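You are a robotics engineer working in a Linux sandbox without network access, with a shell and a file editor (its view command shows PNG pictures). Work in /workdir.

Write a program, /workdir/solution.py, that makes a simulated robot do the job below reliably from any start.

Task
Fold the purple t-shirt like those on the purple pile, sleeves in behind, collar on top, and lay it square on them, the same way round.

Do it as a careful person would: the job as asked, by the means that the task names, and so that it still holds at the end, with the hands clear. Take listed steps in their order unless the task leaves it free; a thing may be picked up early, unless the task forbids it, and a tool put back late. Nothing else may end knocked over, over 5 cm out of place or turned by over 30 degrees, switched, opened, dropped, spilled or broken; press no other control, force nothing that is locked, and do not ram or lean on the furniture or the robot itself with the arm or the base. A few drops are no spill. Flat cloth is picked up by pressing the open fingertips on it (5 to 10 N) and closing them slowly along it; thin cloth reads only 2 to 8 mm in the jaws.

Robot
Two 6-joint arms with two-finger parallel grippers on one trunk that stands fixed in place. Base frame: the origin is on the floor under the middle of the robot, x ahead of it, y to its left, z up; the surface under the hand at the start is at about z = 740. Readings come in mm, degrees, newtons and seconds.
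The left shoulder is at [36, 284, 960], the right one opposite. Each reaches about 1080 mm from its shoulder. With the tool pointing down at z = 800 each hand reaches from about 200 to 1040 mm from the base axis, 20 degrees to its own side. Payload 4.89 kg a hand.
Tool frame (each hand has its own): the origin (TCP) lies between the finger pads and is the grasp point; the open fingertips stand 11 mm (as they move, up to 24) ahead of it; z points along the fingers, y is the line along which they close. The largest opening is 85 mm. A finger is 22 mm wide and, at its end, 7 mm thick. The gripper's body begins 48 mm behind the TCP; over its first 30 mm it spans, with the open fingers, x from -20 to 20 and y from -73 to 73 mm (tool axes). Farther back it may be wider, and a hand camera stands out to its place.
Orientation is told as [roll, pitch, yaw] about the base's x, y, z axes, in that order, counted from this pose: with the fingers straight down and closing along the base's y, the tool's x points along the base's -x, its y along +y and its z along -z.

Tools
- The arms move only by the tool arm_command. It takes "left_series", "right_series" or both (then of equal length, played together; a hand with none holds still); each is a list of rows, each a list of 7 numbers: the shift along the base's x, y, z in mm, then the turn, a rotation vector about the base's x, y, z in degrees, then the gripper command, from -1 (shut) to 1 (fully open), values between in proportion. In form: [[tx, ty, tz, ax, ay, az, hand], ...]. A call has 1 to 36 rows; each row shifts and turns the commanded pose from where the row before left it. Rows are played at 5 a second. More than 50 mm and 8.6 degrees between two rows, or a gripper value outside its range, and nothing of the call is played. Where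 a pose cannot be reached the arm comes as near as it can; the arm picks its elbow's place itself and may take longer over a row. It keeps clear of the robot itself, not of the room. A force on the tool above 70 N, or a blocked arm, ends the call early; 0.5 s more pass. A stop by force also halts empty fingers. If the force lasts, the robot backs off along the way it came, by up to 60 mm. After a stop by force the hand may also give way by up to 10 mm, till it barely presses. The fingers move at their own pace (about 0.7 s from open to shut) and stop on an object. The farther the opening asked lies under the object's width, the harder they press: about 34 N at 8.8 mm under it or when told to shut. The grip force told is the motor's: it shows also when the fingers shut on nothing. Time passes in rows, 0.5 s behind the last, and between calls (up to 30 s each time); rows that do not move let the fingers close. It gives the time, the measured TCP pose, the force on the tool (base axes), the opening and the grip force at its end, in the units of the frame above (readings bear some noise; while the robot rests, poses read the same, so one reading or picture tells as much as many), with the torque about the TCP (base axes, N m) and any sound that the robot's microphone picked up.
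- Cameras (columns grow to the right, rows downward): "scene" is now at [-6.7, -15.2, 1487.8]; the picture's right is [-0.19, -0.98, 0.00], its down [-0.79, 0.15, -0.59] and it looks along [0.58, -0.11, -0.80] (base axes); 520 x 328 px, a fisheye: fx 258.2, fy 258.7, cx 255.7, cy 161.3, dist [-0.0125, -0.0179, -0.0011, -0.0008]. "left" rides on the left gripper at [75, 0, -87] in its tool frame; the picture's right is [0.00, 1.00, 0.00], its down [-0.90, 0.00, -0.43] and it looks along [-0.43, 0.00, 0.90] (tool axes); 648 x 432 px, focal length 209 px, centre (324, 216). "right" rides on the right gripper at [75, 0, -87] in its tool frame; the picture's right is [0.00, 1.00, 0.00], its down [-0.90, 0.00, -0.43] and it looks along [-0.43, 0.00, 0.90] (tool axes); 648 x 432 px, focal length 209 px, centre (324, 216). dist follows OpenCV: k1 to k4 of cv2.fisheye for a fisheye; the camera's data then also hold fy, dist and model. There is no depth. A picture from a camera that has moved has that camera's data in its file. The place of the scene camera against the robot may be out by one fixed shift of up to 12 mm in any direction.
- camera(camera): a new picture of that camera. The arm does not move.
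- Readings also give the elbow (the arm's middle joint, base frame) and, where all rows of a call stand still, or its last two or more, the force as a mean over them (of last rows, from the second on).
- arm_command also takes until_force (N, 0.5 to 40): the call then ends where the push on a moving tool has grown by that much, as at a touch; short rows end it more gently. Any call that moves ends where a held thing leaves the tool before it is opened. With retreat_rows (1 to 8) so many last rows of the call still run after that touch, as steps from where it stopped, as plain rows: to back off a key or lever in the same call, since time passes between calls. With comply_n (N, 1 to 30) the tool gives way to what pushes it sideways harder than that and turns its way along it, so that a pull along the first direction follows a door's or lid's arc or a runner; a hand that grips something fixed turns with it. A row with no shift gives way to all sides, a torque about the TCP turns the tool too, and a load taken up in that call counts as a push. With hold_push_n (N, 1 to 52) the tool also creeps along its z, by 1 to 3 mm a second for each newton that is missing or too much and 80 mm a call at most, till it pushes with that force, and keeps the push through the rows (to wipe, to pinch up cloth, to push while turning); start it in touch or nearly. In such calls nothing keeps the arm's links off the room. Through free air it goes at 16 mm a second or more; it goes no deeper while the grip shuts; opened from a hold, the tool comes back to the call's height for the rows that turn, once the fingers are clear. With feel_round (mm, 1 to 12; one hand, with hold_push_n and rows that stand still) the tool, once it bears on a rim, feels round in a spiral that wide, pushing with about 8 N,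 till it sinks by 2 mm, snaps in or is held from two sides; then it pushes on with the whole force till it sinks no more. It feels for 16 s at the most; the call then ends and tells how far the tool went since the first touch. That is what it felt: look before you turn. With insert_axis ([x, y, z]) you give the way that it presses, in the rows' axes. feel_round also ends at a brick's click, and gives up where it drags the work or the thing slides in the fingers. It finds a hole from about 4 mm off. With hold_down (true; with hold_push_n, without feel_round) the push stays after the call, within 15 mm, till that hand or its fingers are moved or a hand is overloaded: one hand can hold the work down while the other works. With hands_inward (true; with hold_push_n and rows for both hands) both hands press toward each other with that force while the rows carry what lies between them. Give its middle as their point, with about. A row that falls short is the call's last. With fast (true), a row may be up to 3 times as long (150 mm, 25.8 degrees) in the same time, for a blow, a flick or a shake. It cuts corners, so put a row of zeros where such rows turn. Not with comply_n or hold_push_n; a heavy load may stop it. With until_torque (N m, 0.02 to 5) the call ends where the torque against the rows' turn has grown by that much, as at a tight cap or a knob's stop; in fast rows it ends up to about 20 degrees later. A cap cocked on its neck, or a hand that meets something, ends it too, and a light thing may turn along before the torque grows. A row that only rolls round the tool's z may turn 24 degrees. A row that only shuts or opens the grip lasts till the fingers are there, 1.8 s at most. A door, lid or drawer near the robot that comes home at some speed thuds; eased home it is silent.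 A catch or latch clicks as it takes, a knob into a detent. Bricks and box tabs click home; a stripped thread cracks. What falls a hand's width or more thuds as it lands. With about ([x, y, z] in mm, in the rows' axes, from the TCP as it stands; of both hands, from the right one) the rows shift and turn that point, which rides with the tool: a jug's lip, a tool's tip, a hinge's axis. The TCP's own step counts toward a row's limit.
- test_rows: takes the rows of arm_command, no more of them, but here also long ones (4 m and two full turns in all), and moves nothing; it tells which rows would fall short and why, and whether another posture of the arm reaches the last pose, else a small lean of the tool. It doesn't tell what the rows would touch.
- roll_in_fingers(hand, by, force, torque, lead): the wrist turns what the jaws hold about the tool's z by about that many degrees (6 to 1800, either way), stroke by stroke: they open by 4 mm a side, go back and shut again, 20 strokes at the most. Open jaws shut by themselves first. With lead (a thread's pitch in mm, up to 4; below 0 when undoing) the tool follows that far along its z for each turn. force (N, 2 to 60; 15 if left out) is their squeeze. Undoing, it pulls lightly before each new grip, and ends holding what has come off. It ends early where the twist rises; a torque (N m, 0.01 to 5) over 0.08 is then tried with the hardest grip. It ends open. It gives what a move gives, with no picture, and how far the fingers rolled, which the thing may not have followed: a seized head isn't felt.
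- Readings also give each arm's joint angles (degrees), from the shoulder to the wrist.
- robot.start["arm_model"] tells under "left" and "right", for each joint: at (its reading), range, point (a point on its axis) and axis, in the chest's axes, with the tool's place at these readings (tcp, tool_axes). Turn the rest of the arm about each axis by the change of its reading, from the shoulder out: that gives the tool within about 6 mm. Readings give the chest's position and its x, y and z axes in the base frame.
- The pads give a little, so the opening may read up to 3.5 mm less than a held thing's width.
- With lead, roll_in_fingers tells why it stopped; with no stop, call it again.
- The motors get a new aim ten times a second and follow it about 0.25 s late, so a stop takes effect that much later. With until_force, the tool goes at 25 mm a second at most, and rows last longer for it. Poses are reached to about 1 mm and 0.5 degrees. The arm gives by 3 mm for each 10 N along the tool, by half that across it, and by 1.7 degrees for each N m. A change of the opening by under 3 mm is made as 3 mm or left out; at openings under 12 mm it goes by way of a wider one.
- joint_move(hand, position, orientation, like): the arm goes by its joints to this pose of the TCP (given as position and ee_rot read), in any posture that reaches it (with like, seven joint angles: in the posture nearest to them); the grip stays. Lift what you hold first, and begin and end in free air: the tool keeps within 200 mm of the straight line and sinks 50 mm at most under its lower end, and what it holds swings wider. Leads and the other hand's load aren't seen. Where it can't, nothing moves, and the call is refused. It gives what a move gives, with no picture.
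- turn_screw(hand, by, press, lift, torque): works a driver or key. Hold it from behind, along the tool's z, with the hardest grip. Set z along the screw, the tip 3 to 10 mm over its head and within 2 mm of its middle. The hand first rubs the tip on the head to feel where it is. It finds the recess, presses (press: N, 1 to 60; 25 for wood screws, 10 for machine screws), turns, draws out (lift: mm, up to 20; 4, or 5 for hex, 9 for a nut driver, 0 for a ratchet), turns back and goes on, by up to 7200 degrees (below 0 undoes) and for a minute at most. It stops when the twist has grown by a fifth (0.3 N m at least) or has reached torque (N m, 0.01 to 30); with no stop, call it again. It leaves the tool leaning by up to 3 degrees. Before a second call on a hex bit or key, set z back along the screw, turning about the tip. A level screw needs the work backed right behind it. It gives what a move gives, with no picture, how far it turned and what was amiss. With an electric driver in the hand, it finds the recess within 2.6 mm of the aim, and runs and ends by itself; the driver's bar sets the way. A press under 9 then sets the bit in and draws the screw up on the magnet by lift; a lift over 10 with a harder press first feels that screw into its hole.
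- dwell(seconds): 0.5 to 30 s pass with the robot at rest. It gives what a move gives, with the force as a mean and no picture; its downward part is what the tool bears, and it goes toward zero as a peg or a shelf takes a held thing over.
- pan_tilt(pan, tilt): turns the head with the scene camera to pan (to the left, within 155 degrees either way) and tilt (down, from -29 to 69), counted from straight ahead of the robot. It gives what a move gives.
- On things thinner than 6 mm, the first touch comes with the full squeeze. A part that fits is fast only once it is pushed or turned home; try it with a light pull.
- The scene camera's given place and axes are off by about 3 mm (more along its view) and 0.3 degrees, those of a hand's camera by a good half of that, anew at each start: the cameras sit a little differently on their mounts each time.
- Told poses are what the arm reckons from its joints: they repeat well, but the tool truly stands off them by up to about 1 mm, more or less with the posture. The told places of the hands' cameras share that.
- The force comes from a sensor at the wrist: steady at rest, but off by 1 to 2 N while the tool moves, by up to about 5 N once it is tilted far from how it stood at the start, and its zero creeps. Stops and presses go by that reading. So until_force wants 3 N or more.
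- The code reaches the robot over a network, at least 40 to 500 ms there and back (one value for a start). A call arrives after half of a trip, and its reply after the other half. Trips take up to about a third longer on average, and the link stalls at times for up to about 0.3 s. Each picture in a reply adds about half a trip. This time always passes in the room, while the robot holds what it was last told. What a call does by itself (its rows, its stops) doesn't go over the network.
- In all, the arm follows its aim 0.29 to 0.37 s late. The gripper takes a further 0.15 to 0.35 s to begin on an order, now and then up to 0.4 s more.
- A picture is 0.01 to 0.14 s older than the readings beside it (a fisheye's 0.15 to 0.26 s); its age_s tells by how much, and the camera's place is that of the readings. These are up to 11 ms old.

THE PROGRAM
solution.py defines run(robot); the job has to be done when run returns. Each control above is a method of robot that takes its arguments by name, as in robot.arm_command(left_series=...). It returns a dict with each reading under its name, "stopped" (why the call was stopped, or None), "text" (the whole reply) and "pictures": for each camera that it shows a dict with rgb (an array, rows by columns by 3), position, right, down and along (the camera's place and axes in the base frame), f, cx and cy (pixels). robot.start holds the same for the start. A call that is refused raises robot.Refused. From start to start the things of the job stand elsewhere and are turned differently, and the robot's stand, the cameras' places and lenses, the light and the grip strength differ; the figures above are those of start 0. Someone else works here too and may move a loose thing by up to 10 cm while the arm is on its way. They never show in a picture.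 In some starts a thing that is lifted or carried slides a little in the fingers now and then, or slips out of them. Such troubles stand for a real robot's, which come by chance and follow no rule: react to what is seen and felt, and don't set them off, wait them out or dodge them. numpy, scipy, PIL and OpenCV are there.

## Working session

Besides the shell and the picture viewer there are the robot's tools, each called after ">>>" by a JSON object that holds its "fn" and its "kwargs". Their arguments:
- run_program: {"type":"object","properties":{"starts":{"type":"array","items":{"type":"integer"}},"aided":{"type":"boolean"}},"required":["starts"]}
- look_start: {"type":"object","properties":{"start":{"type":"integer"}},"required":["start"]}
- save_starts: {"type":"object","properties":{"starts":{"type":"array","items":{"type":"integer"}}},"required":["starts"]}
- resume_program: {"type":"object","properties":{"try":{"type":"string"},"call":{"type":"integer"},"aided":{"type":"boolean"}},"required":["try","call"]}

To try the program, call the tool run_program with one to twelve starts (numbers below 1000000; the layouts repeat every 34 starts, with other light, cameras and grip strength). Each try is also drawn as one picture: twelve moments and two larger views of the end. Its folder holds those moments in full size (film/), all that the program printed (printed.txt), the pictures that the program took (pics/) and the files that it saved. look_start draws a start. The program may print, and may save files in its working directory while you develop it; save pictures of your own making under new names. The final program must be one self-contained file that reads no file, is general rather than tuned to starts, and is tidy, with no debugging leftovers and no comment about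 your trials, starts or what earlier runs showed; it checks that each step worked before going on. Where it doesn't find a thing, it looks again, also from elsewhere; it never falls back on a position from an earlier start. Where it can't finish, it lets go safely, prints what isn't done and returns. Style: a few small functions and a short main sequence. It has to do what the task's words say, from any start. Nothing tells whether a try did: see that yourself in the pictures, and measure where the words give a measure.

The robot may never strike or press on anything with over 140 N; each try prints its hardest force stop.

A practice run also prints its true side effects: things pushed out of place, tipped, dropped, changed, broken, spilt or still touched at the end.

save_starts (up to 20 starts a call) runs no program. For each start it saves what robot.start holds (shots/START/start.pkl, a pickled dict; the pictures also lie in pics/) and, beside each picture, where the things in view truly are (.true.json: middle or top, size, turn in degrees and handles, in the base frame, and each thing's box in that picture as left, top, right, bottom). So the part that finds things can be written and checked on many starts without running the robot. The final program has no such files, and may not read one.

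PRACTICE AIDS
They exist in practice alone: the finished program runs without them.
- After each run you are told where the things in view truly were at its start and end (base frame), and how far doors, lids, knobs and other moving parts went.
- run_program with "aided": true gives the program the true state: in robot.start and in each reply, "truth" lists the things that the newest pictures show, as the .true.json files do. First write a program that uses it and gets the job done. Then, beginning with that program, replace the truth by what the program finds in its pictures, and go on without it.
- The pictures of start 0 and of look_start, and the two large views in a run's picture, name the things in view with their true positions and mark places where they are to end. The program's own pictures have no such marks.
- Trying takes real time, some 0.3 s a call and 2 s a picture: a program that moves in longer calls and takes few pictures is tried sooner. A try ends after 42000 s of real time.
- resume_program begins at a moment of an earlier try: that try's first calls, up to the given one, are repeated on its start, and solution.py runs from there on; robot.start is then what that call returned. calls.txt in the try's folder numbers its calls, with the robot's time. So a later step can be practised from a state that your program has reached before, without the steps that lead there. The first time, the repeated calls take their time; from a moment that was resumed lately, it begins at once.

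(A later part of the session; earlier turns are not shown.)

```bash
cd /workdir; cat src/d_arms.py src/e_plan.py
```

```text
# ---------------------------------------------------------------- the arms

SIDE = {"left": 1, "right": -1}
BASE = {hand: np.array([60.0, 420.0 * side]) for hand, side in SIDE.items()}
SHOULDER_Z, UPPER_ARM, FOREARM, WRIST_OFFSET, HAND_LENGTH, FINGERTIP = 960.0, 425.0, 392.0, 134.0, 264.0, 22.0
ARM_SPAN = (170.0, 803.0)
UPRIGHT_REACH = 895.0
FULL_REACH = 1035.0
PATIENCE = 1400.0


class Pose(namedtuple("Pose", "point yaw lean opening")):
    """Where the fingertips are, the hand's turn, the way it leans (degrees along x and y), the jaws' opening."""

    def rotation(self):
        return (Rotation.from_rotvec([self.lean[1], -self.lean[0], 0], degrees=True)
                * Rotation.from_euler("z", self.yaw, degrees=True))

    def pointing(self):
        angle = np.radians(np.linalg.norm(self.lean))
        return np.append(unit(self.lean) * np.sin(angle), -np.cos(angle))

    def tcp(self):
        return self.point - FINGERTIP * self.pointing()

    def blend(self, other, part):
        return Pose(*(a + (b - a) * part for a, b in zip(self[:3], other[:3])), other.opening)

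    def shifted(self, x=0.0, y=0.0, z=0.0):
        return self._replace(point=self.point + (x, y, z))


def arm_heading(hand, point):
    """The direction of the upright plane in which the arm lies when its wrist is over the point."""
    offset = point[:2] - BASE[hand]
    return bearing(offset) + SIDE[hand] * np.degrees(np.arcsin(WRIST_OFFSET / max(np.linalg.norm(offset), 140)))


def arm_span(hand, pose):
    """How far the forearm's end has to be from the shoulder for this pose."""
    pointing = pose.pointing()
    wrist = pose.point - HAND_LENGTH * pointing
    outward = along(arm_heading(hand, wrist))
    wrist = wrist - 100 * unit(np.cross(pointing, np.append(across(outward), 0)))
    return np.hypot(max((wrist[:2] - BASE[hand]) @ outward, 0), wrist[2] - SHOULDER_Z)


def reaching(hand, spot, height, yaw, opening=0.0, lean=(0, 0), outward=None):
    """The pose at that height over the table, leaning otherwise than asked only where the arm's length needs it."""
    point = np.append(spot, TABLE_Z + height)
    heading = arm_heading(hand, point)
    asked = Pose(point, heading + np.clip(yaw - heading, -160, 160), np.asarray(lean, float), opening)
    most = np.interp(height, [0, 150], [40, 70]) * np.sign(arm_span(hand, asked) - ARM_SPAN[0])
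    utmost = asked._replace(lean=most * along(heading if outward is None else outward))
    poses = (asked.blend(utmost, part) for part in np.linspace(0, 1, 36))
    return next((pose for pose in poses if ARM_SPAN[0] <= arm_span(hand, pose) <= ARM_SPAN[1]), utmost)


def pinching(hand, grip, others, turn):
    """Both fingertips on the table, the camera away from the other hand, the wrist free for the turn to come."""
    heading = arm_heading(hand, grip.spot)
    distance = np.linalg.norm(grip.spot - BASE[hand])
    liked, freedom = heading, np.interp(distance, [UPRIGHT_REACH, FULL_REACH], [60, 10])
    if distance < UPRIGHT_REACH:
        inward = sum(200 * unit(other - grip.spot) / np.linalg.norm(other - grip.spot) for other in others)
        away = np.clip(wrap(bearing(along(heading) + 2 * inward) - heading), -60, 60)
        liked, freedom = heading + (away if abs(turn) < 30 else np.clip(-turn / 2, -70, 70)), 90
    yaw = liked + np.clip(wrap(bearing(grip.inward) + 90 - liked, 180), -freedom, freedom)
    pose = reaching(hand, grip.spot, 0, yaw, grip.opening, grip.dip * grip.inward, outward=yaw)
    return pose.shifted(z=11 * np.sin(np.radians(np.linalg.norm(pose.lean))))


def swing(left, right):
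    """How far the line through both hands is turned from lying square in front of the robot."""
    return wrap(bearing(left - right) - 90)


def between(start, end, part):
    """The hands' poses part of the way along; two hands swing round each other instead of cutting the corner."""
    poses = {hand: start[hand].blend(end[hand], part) for hand in start}
    if len(poses) == 2:
        first, now, last = ([p[hand].point[:2] for hand in HANDS] for p in (start, poses, end))
        angle, distance = (np.interp(part, [0, 1], values) for values in
                           zip(*((swing(*pair), np.linalg.norm(np.subtract(*pair))) for pair in (first, last))))
        missing = distance * along(angle + 90) - np.subtract(*now)
        poses = {hand: pose.shifted(*SIDE[hand] * missing / 2) for hand, pose in poses.items()}
    return poses


def rows_between(start, end, step):
    """The fewest rows that take the hands from start to end by at most step mm a row."""
    for count in itertools.count(1):
        path = [between(start, end, i / count) for i in range(count + 1)]
        rows = {hand: np.array([[*(b.tcp() - a.tcp()), *(b.rotation() * a.rotation().inv()).as_rotvec(degrees=True),
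                                 b.opening / 42.5 - 1] for a, b in itertools.pairwise(p[hand] for p in path)])
                for hand in start}
        every = np.vstack(list(rows.values()))
        turn = max(abs(end[hand].yaw - start[hand].yaw) for hand in start) / count
        if np.linalg.norm(every[:, :3], axis=1).max() <= step and max(turn, *np.linalg.norm(every[:, 3:6], axis=1)) <= 8:
            return rows


class Arms:
    """Moves the two hands through poses and keeps track of where they are."""

    def __init__(self, robot):
        self.robot = robot
        self.pan = None
        self.let_go_at = []
        self.pose = {}
        for hand in HANDS:
            opening = robot.start[hand + "_opening"]
            self.pose[hand] = Pose(None, 0.0, None, min(opening, 85.0) if opening > 15 else 0.0)
        self.read(robot.start)

    def read(self, reply):
        self.reply = reply
        for hand, last in self.pose.items():
            rotation = Rotation.from_euler("xyz", reply[hand + "_ee_rot"], degrees=True)
            pointing = rotation.apply([0, 0, -1])
            lean = unit(pointing[:2]) * np.degrees(np.arccos(min(1.0, -pointing[2])))
            upright = Rotation.from_rotvec([lean[1], -lean[0], 0], degrees=True).inv() * rotation
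            point = reply[hand + "_position"] + FINGERTIP * pointing
            heading = arm_heading(hand, point)
            yaw = heading + wrap(upright.as_rotvec(degrees=True)[2] - heading)
            self.pose[hand] = Pose(point, yaw, lean, last.opening)

    def play(self, series, **options):
        """Sends rows for the hands named; tells whether all of them were played."""
        for first in range(0, len(next(iter(series.values()))), 36):
            part = {hand + "_series": np.array(rows[first:first + 36], float).tolist() for hand, rows in series.items()}
            try:
                self.read(self.robot.arm_command(**part, **options))
            except self.robot.Refused:
                return False
            for hand in series:
                self.pose[hand] = self.pose[hand]._replace(opening=(part[hand + "_series"][-1][6] + 1) * 42.5)
            if self.reply["stopped"]:
                return False
        return True

    def move(self, *stops, step=48.0, **options):
        """Takes the hands through the stops, each a pose for one or both of them."""
        at = {hand: self.pose[hand] for hand in HANDS if any(hand in stop for stop in stops)}
        legs = []
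        for stop in stops:
            legs.append(rows_between(at, {**at, **stop}, step))
            at.update(stop)
        played = self.play({hand: np.vstack([leg[hand] for leg in legs]) for hand in at}, **options)
        return played and all(np.linalg.norm(self.pose[hand].point - pose.point) < 25 for hand, pose in at.items())

    def jaws(self, openings, **options):
        """Rows that stand still, one for each of a hand's openings."""
        return self.play({hand: [[0] * 6 + [mm / 42.5 - 1] for mm in series] for hand, series in openings.items()}, **options)

    def to(self, spots, height, turn=0.0, lean=(0, 0)):
        """A stop with the hands over these spots at one height or one each, their jaws as they are."""
        return {hand: reaching(hand, spot, level, self.pose[hand].yaw + turn, self.pose[hand].opening, lean)
                for (hand, spot), level in zip(spots.items(), np.broadcast_to(height, len(spots)))}

    def spots(self, hands=HANDS):
        return {hand: self.pose[hand].point[:2] for hand in hands}

    def turn_to(self, spots):
        """The turn of the line through both hands when they go to these spots."""
        return swing(spots["left"], spots["right"]) - swing(*self.spots().values())

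    def holding(self, least=0.6):
        return [hand for hand in HANDS if self.pose[hand].opening == 0 and self.reply[hand + "_opening"] > least]

    def leeway(self):
        """By how much the checks are eased, as the time for the job runs out."""
        return np.interp(self.reply["clock"], [0.75 * PATIENCE, PATIENCE], [1, 1.6])

    def held_near(self, point):
        """Whether a hand last let go of the cloth about here."""
        return any(np.linalg.norm(point - spot) < 60 for spot in self.let_go_at)

    def face(self, spot):
        """Turns the head to the spot, unless it is well in view already."""
        if abs(self.pan - bearing(spot)) > 20:
            self.turn_head(bearing(spot))

    def turn_head(self, pan):
        self.pan = float(pan)
        self.robot.pan_tilt(pan=self.pan, tilt=47)

    def picture(self, camera):
        return self.robot.camera(camera=camera)["pictures"][camera]



# ---------------------------------------------------------------- where to work

TOO_AWKWARD = 8.0
FOLD_LINE = 102.0
CORNER = 82.0
SLIDES = (0, 75, 150, 225, 300)
GIRTH = np.array([105, 105, 145, 100, 55, 55, 60, 60], np.float32)


def strain(hand, spots, reach=FULL_REACH):
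    """How awkward it is for the hand to reach the spots: nothing when near, a lot when it cannot."""
    distance = np.linalg.norm(spots - BASE[hand], axis=-1)
    return ((np.maximum(distance - reach + 160, 0) / 160) ** 2 + np.maximum(distance - reach, 0) / 2
            + np.maximum(330 - distance, 0) / 20)


def skeleton(hand, spots, height):
    """Points along the arm, from the shoulder to the gripper, with the hand over the spots."""
    offset = ((spots - BASE[hand]) @ (1, 1j)).astype(np.complex64)
    distance = np.maximum(np.abs(offset), 250)
    outward = offset / distance * np.exp(1j * SIDE[hand] * np.arcsin(WRIST_OFFSET / distance))
    tip = np.sqrt(distance ** 2 - WRIST_OFFSET ** 2) + 1j * np.float32(TABLE_Z + height - SHOULDER_Z)
    wrist = tip - 100 + 1j * np.float32(HAND_LENGTH)
    span = np.minimum(np.abs(wrist), ARM_SPAN[1])
    wrist = wrist / np.abs(wrist) * span
    elbow = UPPER_ARM * wrist / span * np.exp(1j * np.arccos((UPPER_ARM ** 2 + span ** 2 - FOREARM ** 2) / (2 * UPPER_ARM * span)))
    in_plane = np.stack([elbow / 3, elbow * 2 / 3, elbow, (elbow + wrist) / 2, wrist, wrist, wrist + 100, (wrist + 100 + tip) / 2], -1)
    inward = np.float32([1, 1, 1, 0, 0, 1, 1, 1]) * WRIST_OFFSET * SIDE[hand]
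    return np.complex64(BASE[hand] @ (1, 1j)) + outward[..., None] * (in_plane.real - 1j * inward), in_plane.imag


def clearance(left, right, height=0):
    """The gap between the arms with their hands over these spots."""
    (a, a_up), (b, b_up) = skeleton("left", left, height), skeleton("right", right, height)
    gaps = np.hypot(np.abs(a[..., None] - b[..., None, :]), a_up[..., None] - b_up[..., None, :])
    return (gaps - GIRTH[:, None] - GIRTH).min((-1, -2))


def tightness(gap):
    return (np.maximum(25 - gap, 0) / 25) ** 2 + np.maximum(-gap, 0) / 2


def pair_strain(left, right, height=0, reach=FULL_REACH):
    """How awkward it is for both hands at once, which also have to keep clear of each other's arms."""
    gap = np.minimum(clearance(left, right, height), clearance(left, right, max(height, 180)) + 15)
    return strain("left", left, reach) + strain("right", right, reach) + tightness(gap)


def either_way(first, second):
    return np.minimum(pair_strain(first, second), pair_strain(second, first))


def hands_for(first, second):
    """The hands that take two spots, shared out the easier way."""
    return HANDS if pair_strain(first, second) <= pair_strain(second, first) else HANDS[::-1]


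def pile_strain(pile):
    """How awkward it is to lay a folded shirt on a pile that stands there."""
    return pair_strain(*pile.place([(80, CORNER), (80, -CORNER)]), 60)


class Bench:
    """The table and the pile on it. The pile has a home, where it has to end; a dock, the nearest place at
    which both hands reach it; and, where room is short, a place to be parked at while the shirt is being folded."""

    def __init__(self, table, pile):
        self.table, self.pile, self.laden, self.loose = table, pile, False, np.empty((0, 2))
        away = np.sign(table.own(pile.centre)[0]), np.sign(table.own((0, 0))[1])
        self.room = Box(table.place(np.multiply(away, 1000)), table.heading, table.length + 2000, table.width + 2000)
        own = np.mgrid[-table.length / 2:table.length / 2:25, -table.width / 2:table.width / 2:25]
        spots = table.place(own.reshape(2, -1).T)
        self.spots = spots[np.minimum(strain("left", spots), strain("right", spots)) < 30]
        self.make_home(pile)

    def make_home(self, pile):
        shifted = (pile._replace(centre=pile.place((0, shift))) for shift in range(0, 500, 25))
        self.home, self.dock = pile, next((box for box in shifted if pile_strain(box) < 4), pile)
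        self.park, cramp = None, self.plan_round(pile)
        if cramp > 14:
            to_wall = along(pile.heading + wrap(self.table.heading + 90 - pile.heading, 180))
            behind = pile._replace(centre=pile.centre - (self.room.outside(pile.centre) + 300) * to_wall)
            self.park = behind if self.plan_round(behind) < cramp - 3 else None
            self.plan_round(pile)

    def lane(self, goal):
        """The ground that the pile sweeps on its way to the goal."""
        return Box((self.pile.centre + goal.centre) / 2, self.pile.heading, *np.abs(self.pile.own(goal.centre)) + FOLDED_SIZE)

    def can_slide(self, goal):
        """Whether the pile has to move to get to the goal, and keeps clear of the loose shirt on its way."""
        return np.linalg.norm(goal.centre - self.pile.centre) > 25 and (self.lane(goal).outside(self.loose) > 30).all()

    def plan_round(self, pile):
        """Plans the work with the pile standing there; gives how cramped it then is."""
        self.pile = pile
        self.plans = {(hand, side): self.plan_folds(hand, side) for hand in HANDS for side in (1, -1)}
        self.lays = {(hang, side): plan_lay(self, hang, hang.width, side)[0] for hang in HANGS for side in (1, -1)}
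        return min(cost for cost, _ in self.plans.values()) + np.mean(list(self.lays.values()))

    def note_pile(self, pile):
        """Takes in where the pile was seen, if it was; where someone else has put it, that is its home."""
        if pile and np.linalg.norm(pile.centre - self.pile.centre) > 35:
            self.make_home(pile._replace(centre=self.home.centre + pile.centre - self.pile.centre))
            self.plan_round(pile)
        self.pile = pile or self.pile

    def near_wall(self, *spots):
        """The cost of hands over the spots, as walls may stand behind the table and at the end away from the pile."""
        return sum(np.maximum(self.room.outside(spot) + 135, 0) / 2 for spot in spots)

    def crowding(self, spots, pile):
        """The cost of cloth lying at the spots: nothing when well on the table and clear of the pile."""
        from_edge, from_pile = np.minimum(-self.table.outside(spots), -self.room.outside(spots) - 70), pile.outside(spots)
        return ((np.clip(70 - np.minimum(from_edge, from_pile - 25), 0, 70) / 40) ** 2
                + np.maximum(-from_edge, 0) / 6 + np.maximum(-from_edge - 60, 0) / 2
                + np.maximum(25 - from_pile, 0) / 2 + np.maximum(-from_pile, 0))

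    def cover(self, at, lengthwise, crosswise, pile=None):
        """The cost of cloth covering a rectangle of own coordinates."""
        ticks = (np.linspace(low, high, int(abs(high - low) / 70) + 2) for low, high in (lengthwise, crosswise))
        return self.crowding(np.array([at(a, b) for a, b in itertools.product(*ticks)]), pile or self.pile).max(0)

    def best(self, headings, cost):
        """The least cost and its frame; cost gets a heading and a function that places own coordinates."""
        found = []
        for heading in headings:
            costs = cost(heading, lambda *own: Box(self.spots, heading).place(own))
            found.append((costs.min(), Box(self.spots[costs.argmin()], heading)))
        return min(found, key=lambda entry: entry[0])

    def halving(self, at, slide):
        """The cost of sliding a strip along itself, collar first, and folding it in half there."""
        def corners(lengthwise, height=0, reach=FULL_REACH):
            pair = at(lengthwise, -CORNER), at(lengthwise, CORNER)
            return pair_strain(*pair, height, reach) + self.near_wall(*pair)
        return (corners(440) + corners(425 + slide, 75) + 2 * corners(25 + slide, 0, 990) + slide / 200
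                + self.cover(at, (slide, slide + 255), (-FOLD_LINE, FOLD_LINE), self.lane(self.dock)))

    def plan_folds(self, shoulder_hand, side):
        """Where to lay the shirt face down, that side still open, so that all further folds are within reach."""
        def cost(heading, at):
            def pair(upper, lower):
                return (at(upper[0], upper[1] * side), at(lower[0], lower[1] * side))[::SIDE[shoulder_hand]]

            def ends(upper, lower, height=0):
                return pair_strain(*pair(upper, lower), height) + self.near_wall(*pair(upper, lower))
            return (ends((435, 280), (16, 280), 380) + ends((435, -FOLD_LINE), (16, -FOLD_LINE))
                    + tightness(clearance(*pair((435, -FOLD_LINE - 115), (16, -FOLD_LINE - 115)), 30))
                    + ends((345, 240), (22, 155)) + ends((350, -10), (22, 65))
                    + np.min([self.halving(at, slide) for slide in SLIDES[::2]], 0)
                    + self.cover(at, (0, 465), (-FOLD_LINE * side, 169 * side)) + self.cover(at, (265, 360), (210 * side, 256 * side))
                    + (wrap(heading + 180 - self.pile.heading) / 120) ** 2)
        return self.best(180 - SIDE[shoulder_hand] * np.arange(0, 81, 10), cost)

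    def drawback(self, shoulder_hand, sides=(1, -1)):
        """How much worse than need be the folding goes with the shoulder in that hand."""
        return min(self.plans[shoulder_hand, side][0] for side in sides) - min(cost for cost, _ in self.plans.values())

    def side_strain(self, shoulder, hem):
        """How awkward it is to take a side of the shirt by its two ends and to go on from there."""
        return np.minimum(pair_strain(shoulder, hem) + self.drawback("left"), pair_strain(hem, shoulder) + self.drawback("right"))
```

```bash
cd /workdir; cat src/f_steps.py src/g_spread.py
```

```text
# ---------------------------------------------------------------- looking

def survey(arms):
    """Finds the table and the pile, turning the head until it has."""
    pictures = list(arms.robot.start["pictures"].values())
    for pan in (0, -40, 40):
        arms.turn_head(pan)
        pictures.insert(0, arms.picture("scene"))
        table = find_table(pictures)
        pile = next(filter(None, (find_pile(picture, np.array([600.0, 0.0]), 800) for picture in pictures)), None)
        if table and pile:
            stand_back(arms, ["left"])
            return Bench(table, pile_from_above(arms, pile, 150) or pile)
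        stand_back(arms, HANDS)
    raise GiveUp("the table or the pile was not found")


def stand_back(arms, hands):
    """Draws the hands back to their own sides, one by one if the arms are in each other's way."""
    stop = {hand: reaching(hand, BASE[hand] + (380, 30 * SIDE[hand]), 420, 0, 85) for hand in hands}
    if not arms.move(stop):
        for hand in [*hands] * 2:
            arms.move({hand: stop[hand]})


def locate(arms, bench):
    """Roughly where the loose shirt lies, as the head's camera sees it; None if it is not beside the pile."""
    grid = Grid((800, 0), 900, 5.0)
    free = (bench.pile.outside(grid.points) > 40) & (bench.table.outside(grid.points) < 0)
    for pan in (None, -40, 40):
        if pan:
            stand_back(arms, HANDS)
            arms.turn_head(pan)
        cloth, _ = cloth_masks(grid.view(arms.picture("scene"), TABLE_Z + 15), grid.step)
        for part in blobs(cloth & free, 6000 / grid.step ** 2):
            return grid.points[part].mean(0)
    return None


def overhead(hand, spot, height):
    """The pose from which the hand's camera looks down on the spot and on what lies inward of it."""
    offset = spot - BASE[hand]
    spot = BASE[hand] + unit(offset) * np.clip(np.linalg.norm(offset), 330, 870)
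    return reaching(hand, spot, height, -90 * SIDE[hand], 85)


def pile_from_above(arms, expected, radius):
    """The pile as the right hand's camera sees it, if it is that near to where it is expected."""
    arms.move({"right": overhead("right", expected.centre + (0, 30), 250)})
    return find_pile(arms.picture("right"), expected.centre, radius)


def pictures_from_above(arms, centre):
    stop = {hand: overhead(hand, centre + (0, 130 * SIDE[hand]), 430) for hand in HANDS}
    if not arms.move(stop):
        stand_back(arms, HANDS)
        arms.move(stop)
    return [arms.picture(hand) for hand in HANDS]


def look(arms, bench, centre, thickness=4):
    """The loose shirt from above, with both hands' cameras."""
    for _ in range(4):
        sight = sight_of(pictures_from_above(arms, centre), bench, centre, thickness)
        if sight and abs(sight.centre[1] - centre[1]) < 120:
            bench.loose = sight.outline
            return sight
        if not sight:
            break
        centre = sight.centre
    raise Trouble("the shirt is not where it was left")


def print_faces_robot(arms, bench):
    """Whether the head's camera sees the print on the shirt that hangs between the hands."""
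    picture = arms.picture("scene")
    below = (arms.pose["left"].point + arms.pose["right"].point) / 2 - (0, 0, 170)
    pixel = project(picture, below[None])[0, ::-1]
    purple = is_purple(picture["rgb"])
    parts = blobs(morph(purple, cv2.MORPH_OPEN, 1), 300)
    if not parts:
        raise Trouble("no shirt hangs between the hands")
    shirt = min(parts, key=lambda part: np.linalg.norm(np.argwhere(part) - pixel, axis=1).min())
    pale = np.uint8(is_pale(picture["rgb"], shirt, 1))
    pile = project(picture, np.column_stack([bench.pile.corners(), [TABLE_Z + PILE_HEIGHT] * 4]))
    if np.abs(pile).max() < 1000:
        cv2.fillConvexPoly(pale, np.int32(pile), 0)
    count = (pale & ~purple & ndimage.binary_fill_holes(morph(shirt, cv2.MORPH_CLOSE, 4))).sum()
    say("print pixels", count)
    return count > 50


# ---------------------------------------------------------------- handling cloth

# What the shut jaws read at most with nothing, one layer, and the upper half of a folded shirt between them.
NO_CLOTH, ONE_LAYER, UPPER_HALF = 1.0, 2.3, 6.8


def try_pinch(arms, grips, thickness, push, turn):
    """Presses open fingertips on the cloth and closes them; gives how much each hand then holds."""
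    poses = {hand: pinching(hand, grip, [grips[other].spot for other in grips if other != hand], turn)
             for hand, grip in grips.items()}
    above = {hand: reaching(hand, pose.point[:2], 120, pose.yaw, pose.opening) for hand, pose in poses.items()}
    if not arms.move(above, {hand: pose.shifted(z=thickness + 2) for hand, pose in poses.items()}):
        raise Trouble("the hands were stopped on their way to the cloth")
    arms.jaws({hand: [grip.opening] * 3 + [0] for hand, grip in grips.items()}, hold_push_n=push, insert_axis=[0, 0, -1])
    return {hand: arms.reply[hand + "_opening"] for hand in grips}


def pinch(arms, grips, thickness=6.0, push=7, turn=0.0):
    if min(try_pinch(arms, grips, thickness, push, turn).values()) < NO_CLOTH:
        raise Missed("a pinch missed the cloth")


def carry(arms, *stops, **options):
    """A move with cloth in the hands, which has to be there still at its end."""
    held = arms.holding()
    if not arms.move(*stops, **options) or arms.holding() != held:
        raise Trouble("the cloth slipped, or a hand was stopped")


def release(arms, hands, opening=34.0):
    """Opens the jaws and draws the fingers out of the cloth along themselves."""
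    arms.let_go_at = list(arms.spots(hands).values())
    arms.jaws({hand: [opening] for hand in hands})
    back = {hand: arms.pose[hand].shifted(*-35 * arms.pose[hand].pointing()) for hand in hands}
    arms.move(back, {hand: reaching(hand, pose.point[:2], pose.point[2] - TABLE_Z + 80, pose.yaw, opening)
                     for hand, pose in back.items()})


def lay_strip(arms, bench, hand, lift=250):
    """Hangs the shirt from one hand and lays it out in a line, both ends within reach."""
    def cost(heading, at):
        return (strain(hand, at(0, 0)) + strain(hand, at(500, 0), 930) + either_way(at(0, 0), at(480, 0))
                + bench.cover(at, (0, 500), (-90, 90)) + bench.near_wall(at(0, 0), at(500, 0)))
    _, frame = bench.best(range(0, 360, 20), cost)
    carry(arms, arms.to(arms.spots([hand]), max(lift, arms.pose[hand].point[2] - TABLE_Z)),
          *(arms.to({hand: frame.place((a, 0))}, height) for a, height in ((500, 590), (60, 60), (0, 15))))
    release(arms, [hand])
    return frame.place((250, 0))


def let_go(arms, bench):
    """Puts down whatever is still held after a step has failed, and lifts the hands."""
    for _ in range(3):
        held = arms.holding()
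        aloft = [hand for hand in held if arms.pose[hand].point[2] > TABLE_Z + 100]
        try:
            if len(aloft) == 1:
                free = [hand for hand in HANDS if hand not in aloft]
                release(arms, free)
                stand_back(arms, free)
                lay_strip(arms, bench, aloft[0])
            else:
                if aloft:
                    carry(arms, arms.to(arms.spots(), 70))
                release(arms, HANDS)
            return
        except Trouble:
            continue
    release(arms, HANDS)




# ---------------------------------------------------------------- spreading

# How the shirt hangs from two hands: about how far they are apart, its depth, and how far it stands out beside them.
Hang = namedtuple("Hang", "width depth margin")
HANGS = BY_SHOULDERS, BY_SIDE, BY_HEM, BY_ANY = Hang(220, 455, 110), Hang(430, 400, 50), Hang(300, 490, 90), Hang(300, 510, 40)
FACE_DOWN = 12.0


def landmark(arms, sight, frame, wanted, beyond, side):
    """The point of the outline that stands for a point of the pattern, and how doubtful it is."""
    point = sight.nearest(frame.place(np.multiply(beyond, (1, side))))
    gap = np.linalg.norm(point - frame.place(np.multiply(wanted, (1, side))))
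    rumpled = sight.creases(Box(point, 0, 120, 120))
    return point, gap / 25 + 4 * rumpled + 3 * (arms.held_near(point) and (gap > 18 or rumpled > 0.3))


def known_holds(arms, sight, frame):
    """Holds by the shoulders and the hem's corners, each with its doubt."""
    shoulders = [landmark(arms, sight, frame, V["shoulder"], V["shoulder"], side) for side in (1, -1)]
    corners = [landmark(arms, sight, frame, HEM_CORNER, (-45, 215), side) for side in (1, -1)]
    for hang, extra, pair in ((BY_SHOULDERS, 1, shoulders), (BY_HEM, 0, corners),
                              *((BY_SIDE, 1.5, pair) for pair in zip(shoulders, corners))):
        points, doubts = zip(*pair)
        yield extra + sum(doubts) + 4 * all(map(arms.held_near, points)), hang, points


def blind_holds(arms, sight):
    """Holds for a shape that tells little: a wad by its ends, else a long edge that was not held last."""
    if sight.area < 55000:
        distances = np.linalg.norm(sight.outline[:, None] - sight.outline, axis=-1)
        yield 8, BY_ANY, sight.outline[list(np.unravel_index(distances.argmax(), distances.shape))]
    corners = cv2.approxPolyDP(cv2.convexHull(np.float32(sight.outline)), 28, True)[:, 0].astype(float)
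    for points in zip(corners, np.roll(corners, 1, 0)):
        yield 13 - min(np.linalg.norm(np.subtract(*points)), 400) / 100 + 2 * sum(map(arms.held_near, points)) ** 2, BY_ANY, points


def holds(arms, bench, sight, frame):
    """The ways to hang the shirt by two points of its outline that are within reach, the most promising first."""
    candidates = list(blind_holds(arms, sight))
    if sight.area > 70000 and (sight.chest or sight.support(frame) > 560):
        candidates += known_holds(arms, sight, frame)
    found = []
    for (doubt, hang, points), hands in itertools.product(candidates, (HANDS, HANDS[::-1])):
        grips = {hand: sight.grip(point, V["open_s"] if hang is BY_SHOULDERS else 40) for hand, point in zip(hands, points)}
        left, right = (grips[hand].spot for hand in HANDS)
        if pair_strain(left, right) + bench.near_wall(left, right) / 2 < TOO_AWKWARD and np.linalg.norm(left - right) > 175:
            face_up = int(np.sign(across(left - right) @ (left - sight.centre))) * (1 if sight.chest else -1)
            onward = np.clip(bench.lays[hang, face_up] - bench.lays[hang, -face_up], 0, FACE_DOWN) / 4
            onward += min(bench.drawback(hands[0]), 6) if hang is BY_SIDE else 0
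            found.append((doubt + pair_strain(left, right) / 4 + abs(swing(left, right)) / 300 + onward, hang, grips))
    found.sort(key=lambda entry: entry[0])
    say("holds", [(round(d, 1), h.depth) for d, h, _ in found[:5]])
    return [entry[1:] for entry in found]


def hang_up(arms, bench, height, lift=150, widest=620):
    """Lifts the shirt in front of the head's camera and draws it just taut; gives the distance of the hands."""
    width = np.linalg.norm(np.subtract(*arms.spots().values()))
    _, frame = bench.best(range(-15, 16, 15), lambda heading, at: (
        pair_strain(at(0, 230), at(0, -230), height, 980) + bench.cover(at, (-60, 60), (-230, 230))
        + (np.linalg.norm(at(0, 0) - (620, 100), axis=-1) / 200) ** 2))
    close, wide = ({hand: frame.place((0, SIDE[hand] * distance / 2)) for hand in HANDS} for distance in (width - 15, widest))
    carry(arms, arms.to(arms.spots(), lift), arms.to(close, height, arms.turn_to(close)))
    arms.face(frame.centre)
    arms.move(arms.to(wide, height), step=12, until_force=3.5)
    if len(arms.holding()) < 2:
        raise Trouble("the cloth slipped")
    return np.linalg.norm(np.subtract(*arms.spots().values())) - 8


def next_strain(bench, hang, at, side):
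    """How awkward the next hold is likely to be once the shirt is laid out."""
    if hang is BY_SIDE:
        return pair_strain(at(255, 210 * side), at(255, -210 * side))
    if hang is BY_ANY:
        return pair_strain(at(420, 150 * side), at(420, -150 * side))
    ends = (0, 430) if hang is BY_SHOULDERS else (430, 0)
    return np.mean([np.minimum(bench.side_strain(*(at(a, FOLD_LINE * edge) for a in ends)), 12) for edge in (1, -1)], 0)


def plan_lay(bench, hang, width, side):
    """Where to lay the hanging shirt, and the cost of that; side 1 trails it away from the robot."""
    half, start = width / 2, hang.depth + 10

    def cost(heading, at):
        first, middle, last = ((at(a, side * half), at(a, -side * half)) for a in (start, start / 2, 0))
        return (pair_strain(*first, start, 1000) + pair_strain(*last) + bench.near_wall(*first, *last)
                + tightness(np.minimum(clearance(*middle, start / 2), clearance(*last, 130)) - 15)
                + bench.cover(at, (0, min(hang.depth, 460)), (-half - hang.margin, half + hang.margin))
                + np.minimum(next_strain(bench, hang, at, side), 12))
    return bench.best(90 * (1 - side) + np.arange(-75, 76, 15), cost)


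def lay_out(arms, bench, hang, width):
    """Lays the hanging shirt down, trailing behind the hands, face up if there is room for that."""
    half, start = width / 2, hang.depth + 10
    face_up = -1 if print_faces_robot(arms, bench) else 1
    plans = {side: plan_lay(bench, hang, width, side) for side in (1, -1)}
    side = min(plans, key=lambda side: plans[side][0] + FACE_DOWN * (side != face_up))
    least, frame = plans[side]
    say("lay", round(least, 1), frame, side, face_up, width)
    path = [({hand: frame.place((a, side * SIDE[hand] * half)) for hand in HANDS}, height)
            for a, height in ((start, start + 30), (start, start + 30), (60, 35), (0, 10))]
    turn = arms.turn_to(path[0][0])
    carry(arms, *(arms.to(spots, height, turn) for spots, height in path), step=45)
    release(arms, HANDS)
    return frame.place((220, 0))


def take_apart(arms, bench, box, level):
    """Takes a folded shirt up by the shoulders alone and lays it out again; gives where it then lies."""
    openings = dict.fromkeys(HANDS, V["open_p"])
    for lengthwise in (70, 50, 70, 35, 0):
        grips = {hand: Grip(box.place((lengthwise, SIDE[hand] * CORNER)), box.axes()[0], openings[hand]) for hand in HANDS}
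        caught = try_pinch(arms, grips, level + 20, V["push_p"], -box.heading)
        say("apart reads", list(caught.values()), list(openings.values()))
        if not lengthwise or all(NO_CLOTH < mm < UPPER_HALF for mm in caught.values()):
            break
        release(arms, HANDS)
        openings = {hand: max(openings[hand] + 9 * (mm <= NO_CLOTH) - 5 * (mm >= UPPER_HALF), 16) for hand, mm in caught.items()}
    return lay_out(arms, bench, BY_SHOULDERS, hang_up(arms, bench, 505, level + 400, 2 * CORNER + 15))


def spread_once(arms, bench, sight, frame, mishaps):
    """Takes the shirt up and lays it out more open than it was, in another way after mishaps; gives where it then lies."""
    if sight.chest and sight.area < 55000 and mishaps == 1:
        packet = sight.box(wrap(sight.chest.heading), *PACKET_SIZE)
        if pile_strain(packet) < TOO_AWKWARD / 2:
            return take_apart(arms, bench, packet, 0)
    for hang, grips in holds(arms, bench, sight, frame)[mishaps // 2:]:
        pinch(arms, grips, turn=-swing(*(grips[hand].spot for hand in HANDS)))
        return lay_out(arms, bench, hang, hang_up(arms, bench, hang.depth + 50))
    hand, point = min(itertools.product(HANDS, sight.outline[::4]), key=lambda entry: strain(*entry) + bench.near_wall(entry[1]))
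    stand_back(arms, [other for other in HANDS if other != hand])
    pinch(arms, {hand: sight.grip(point)})
    return lay_strip(arms, bench, hand)
```

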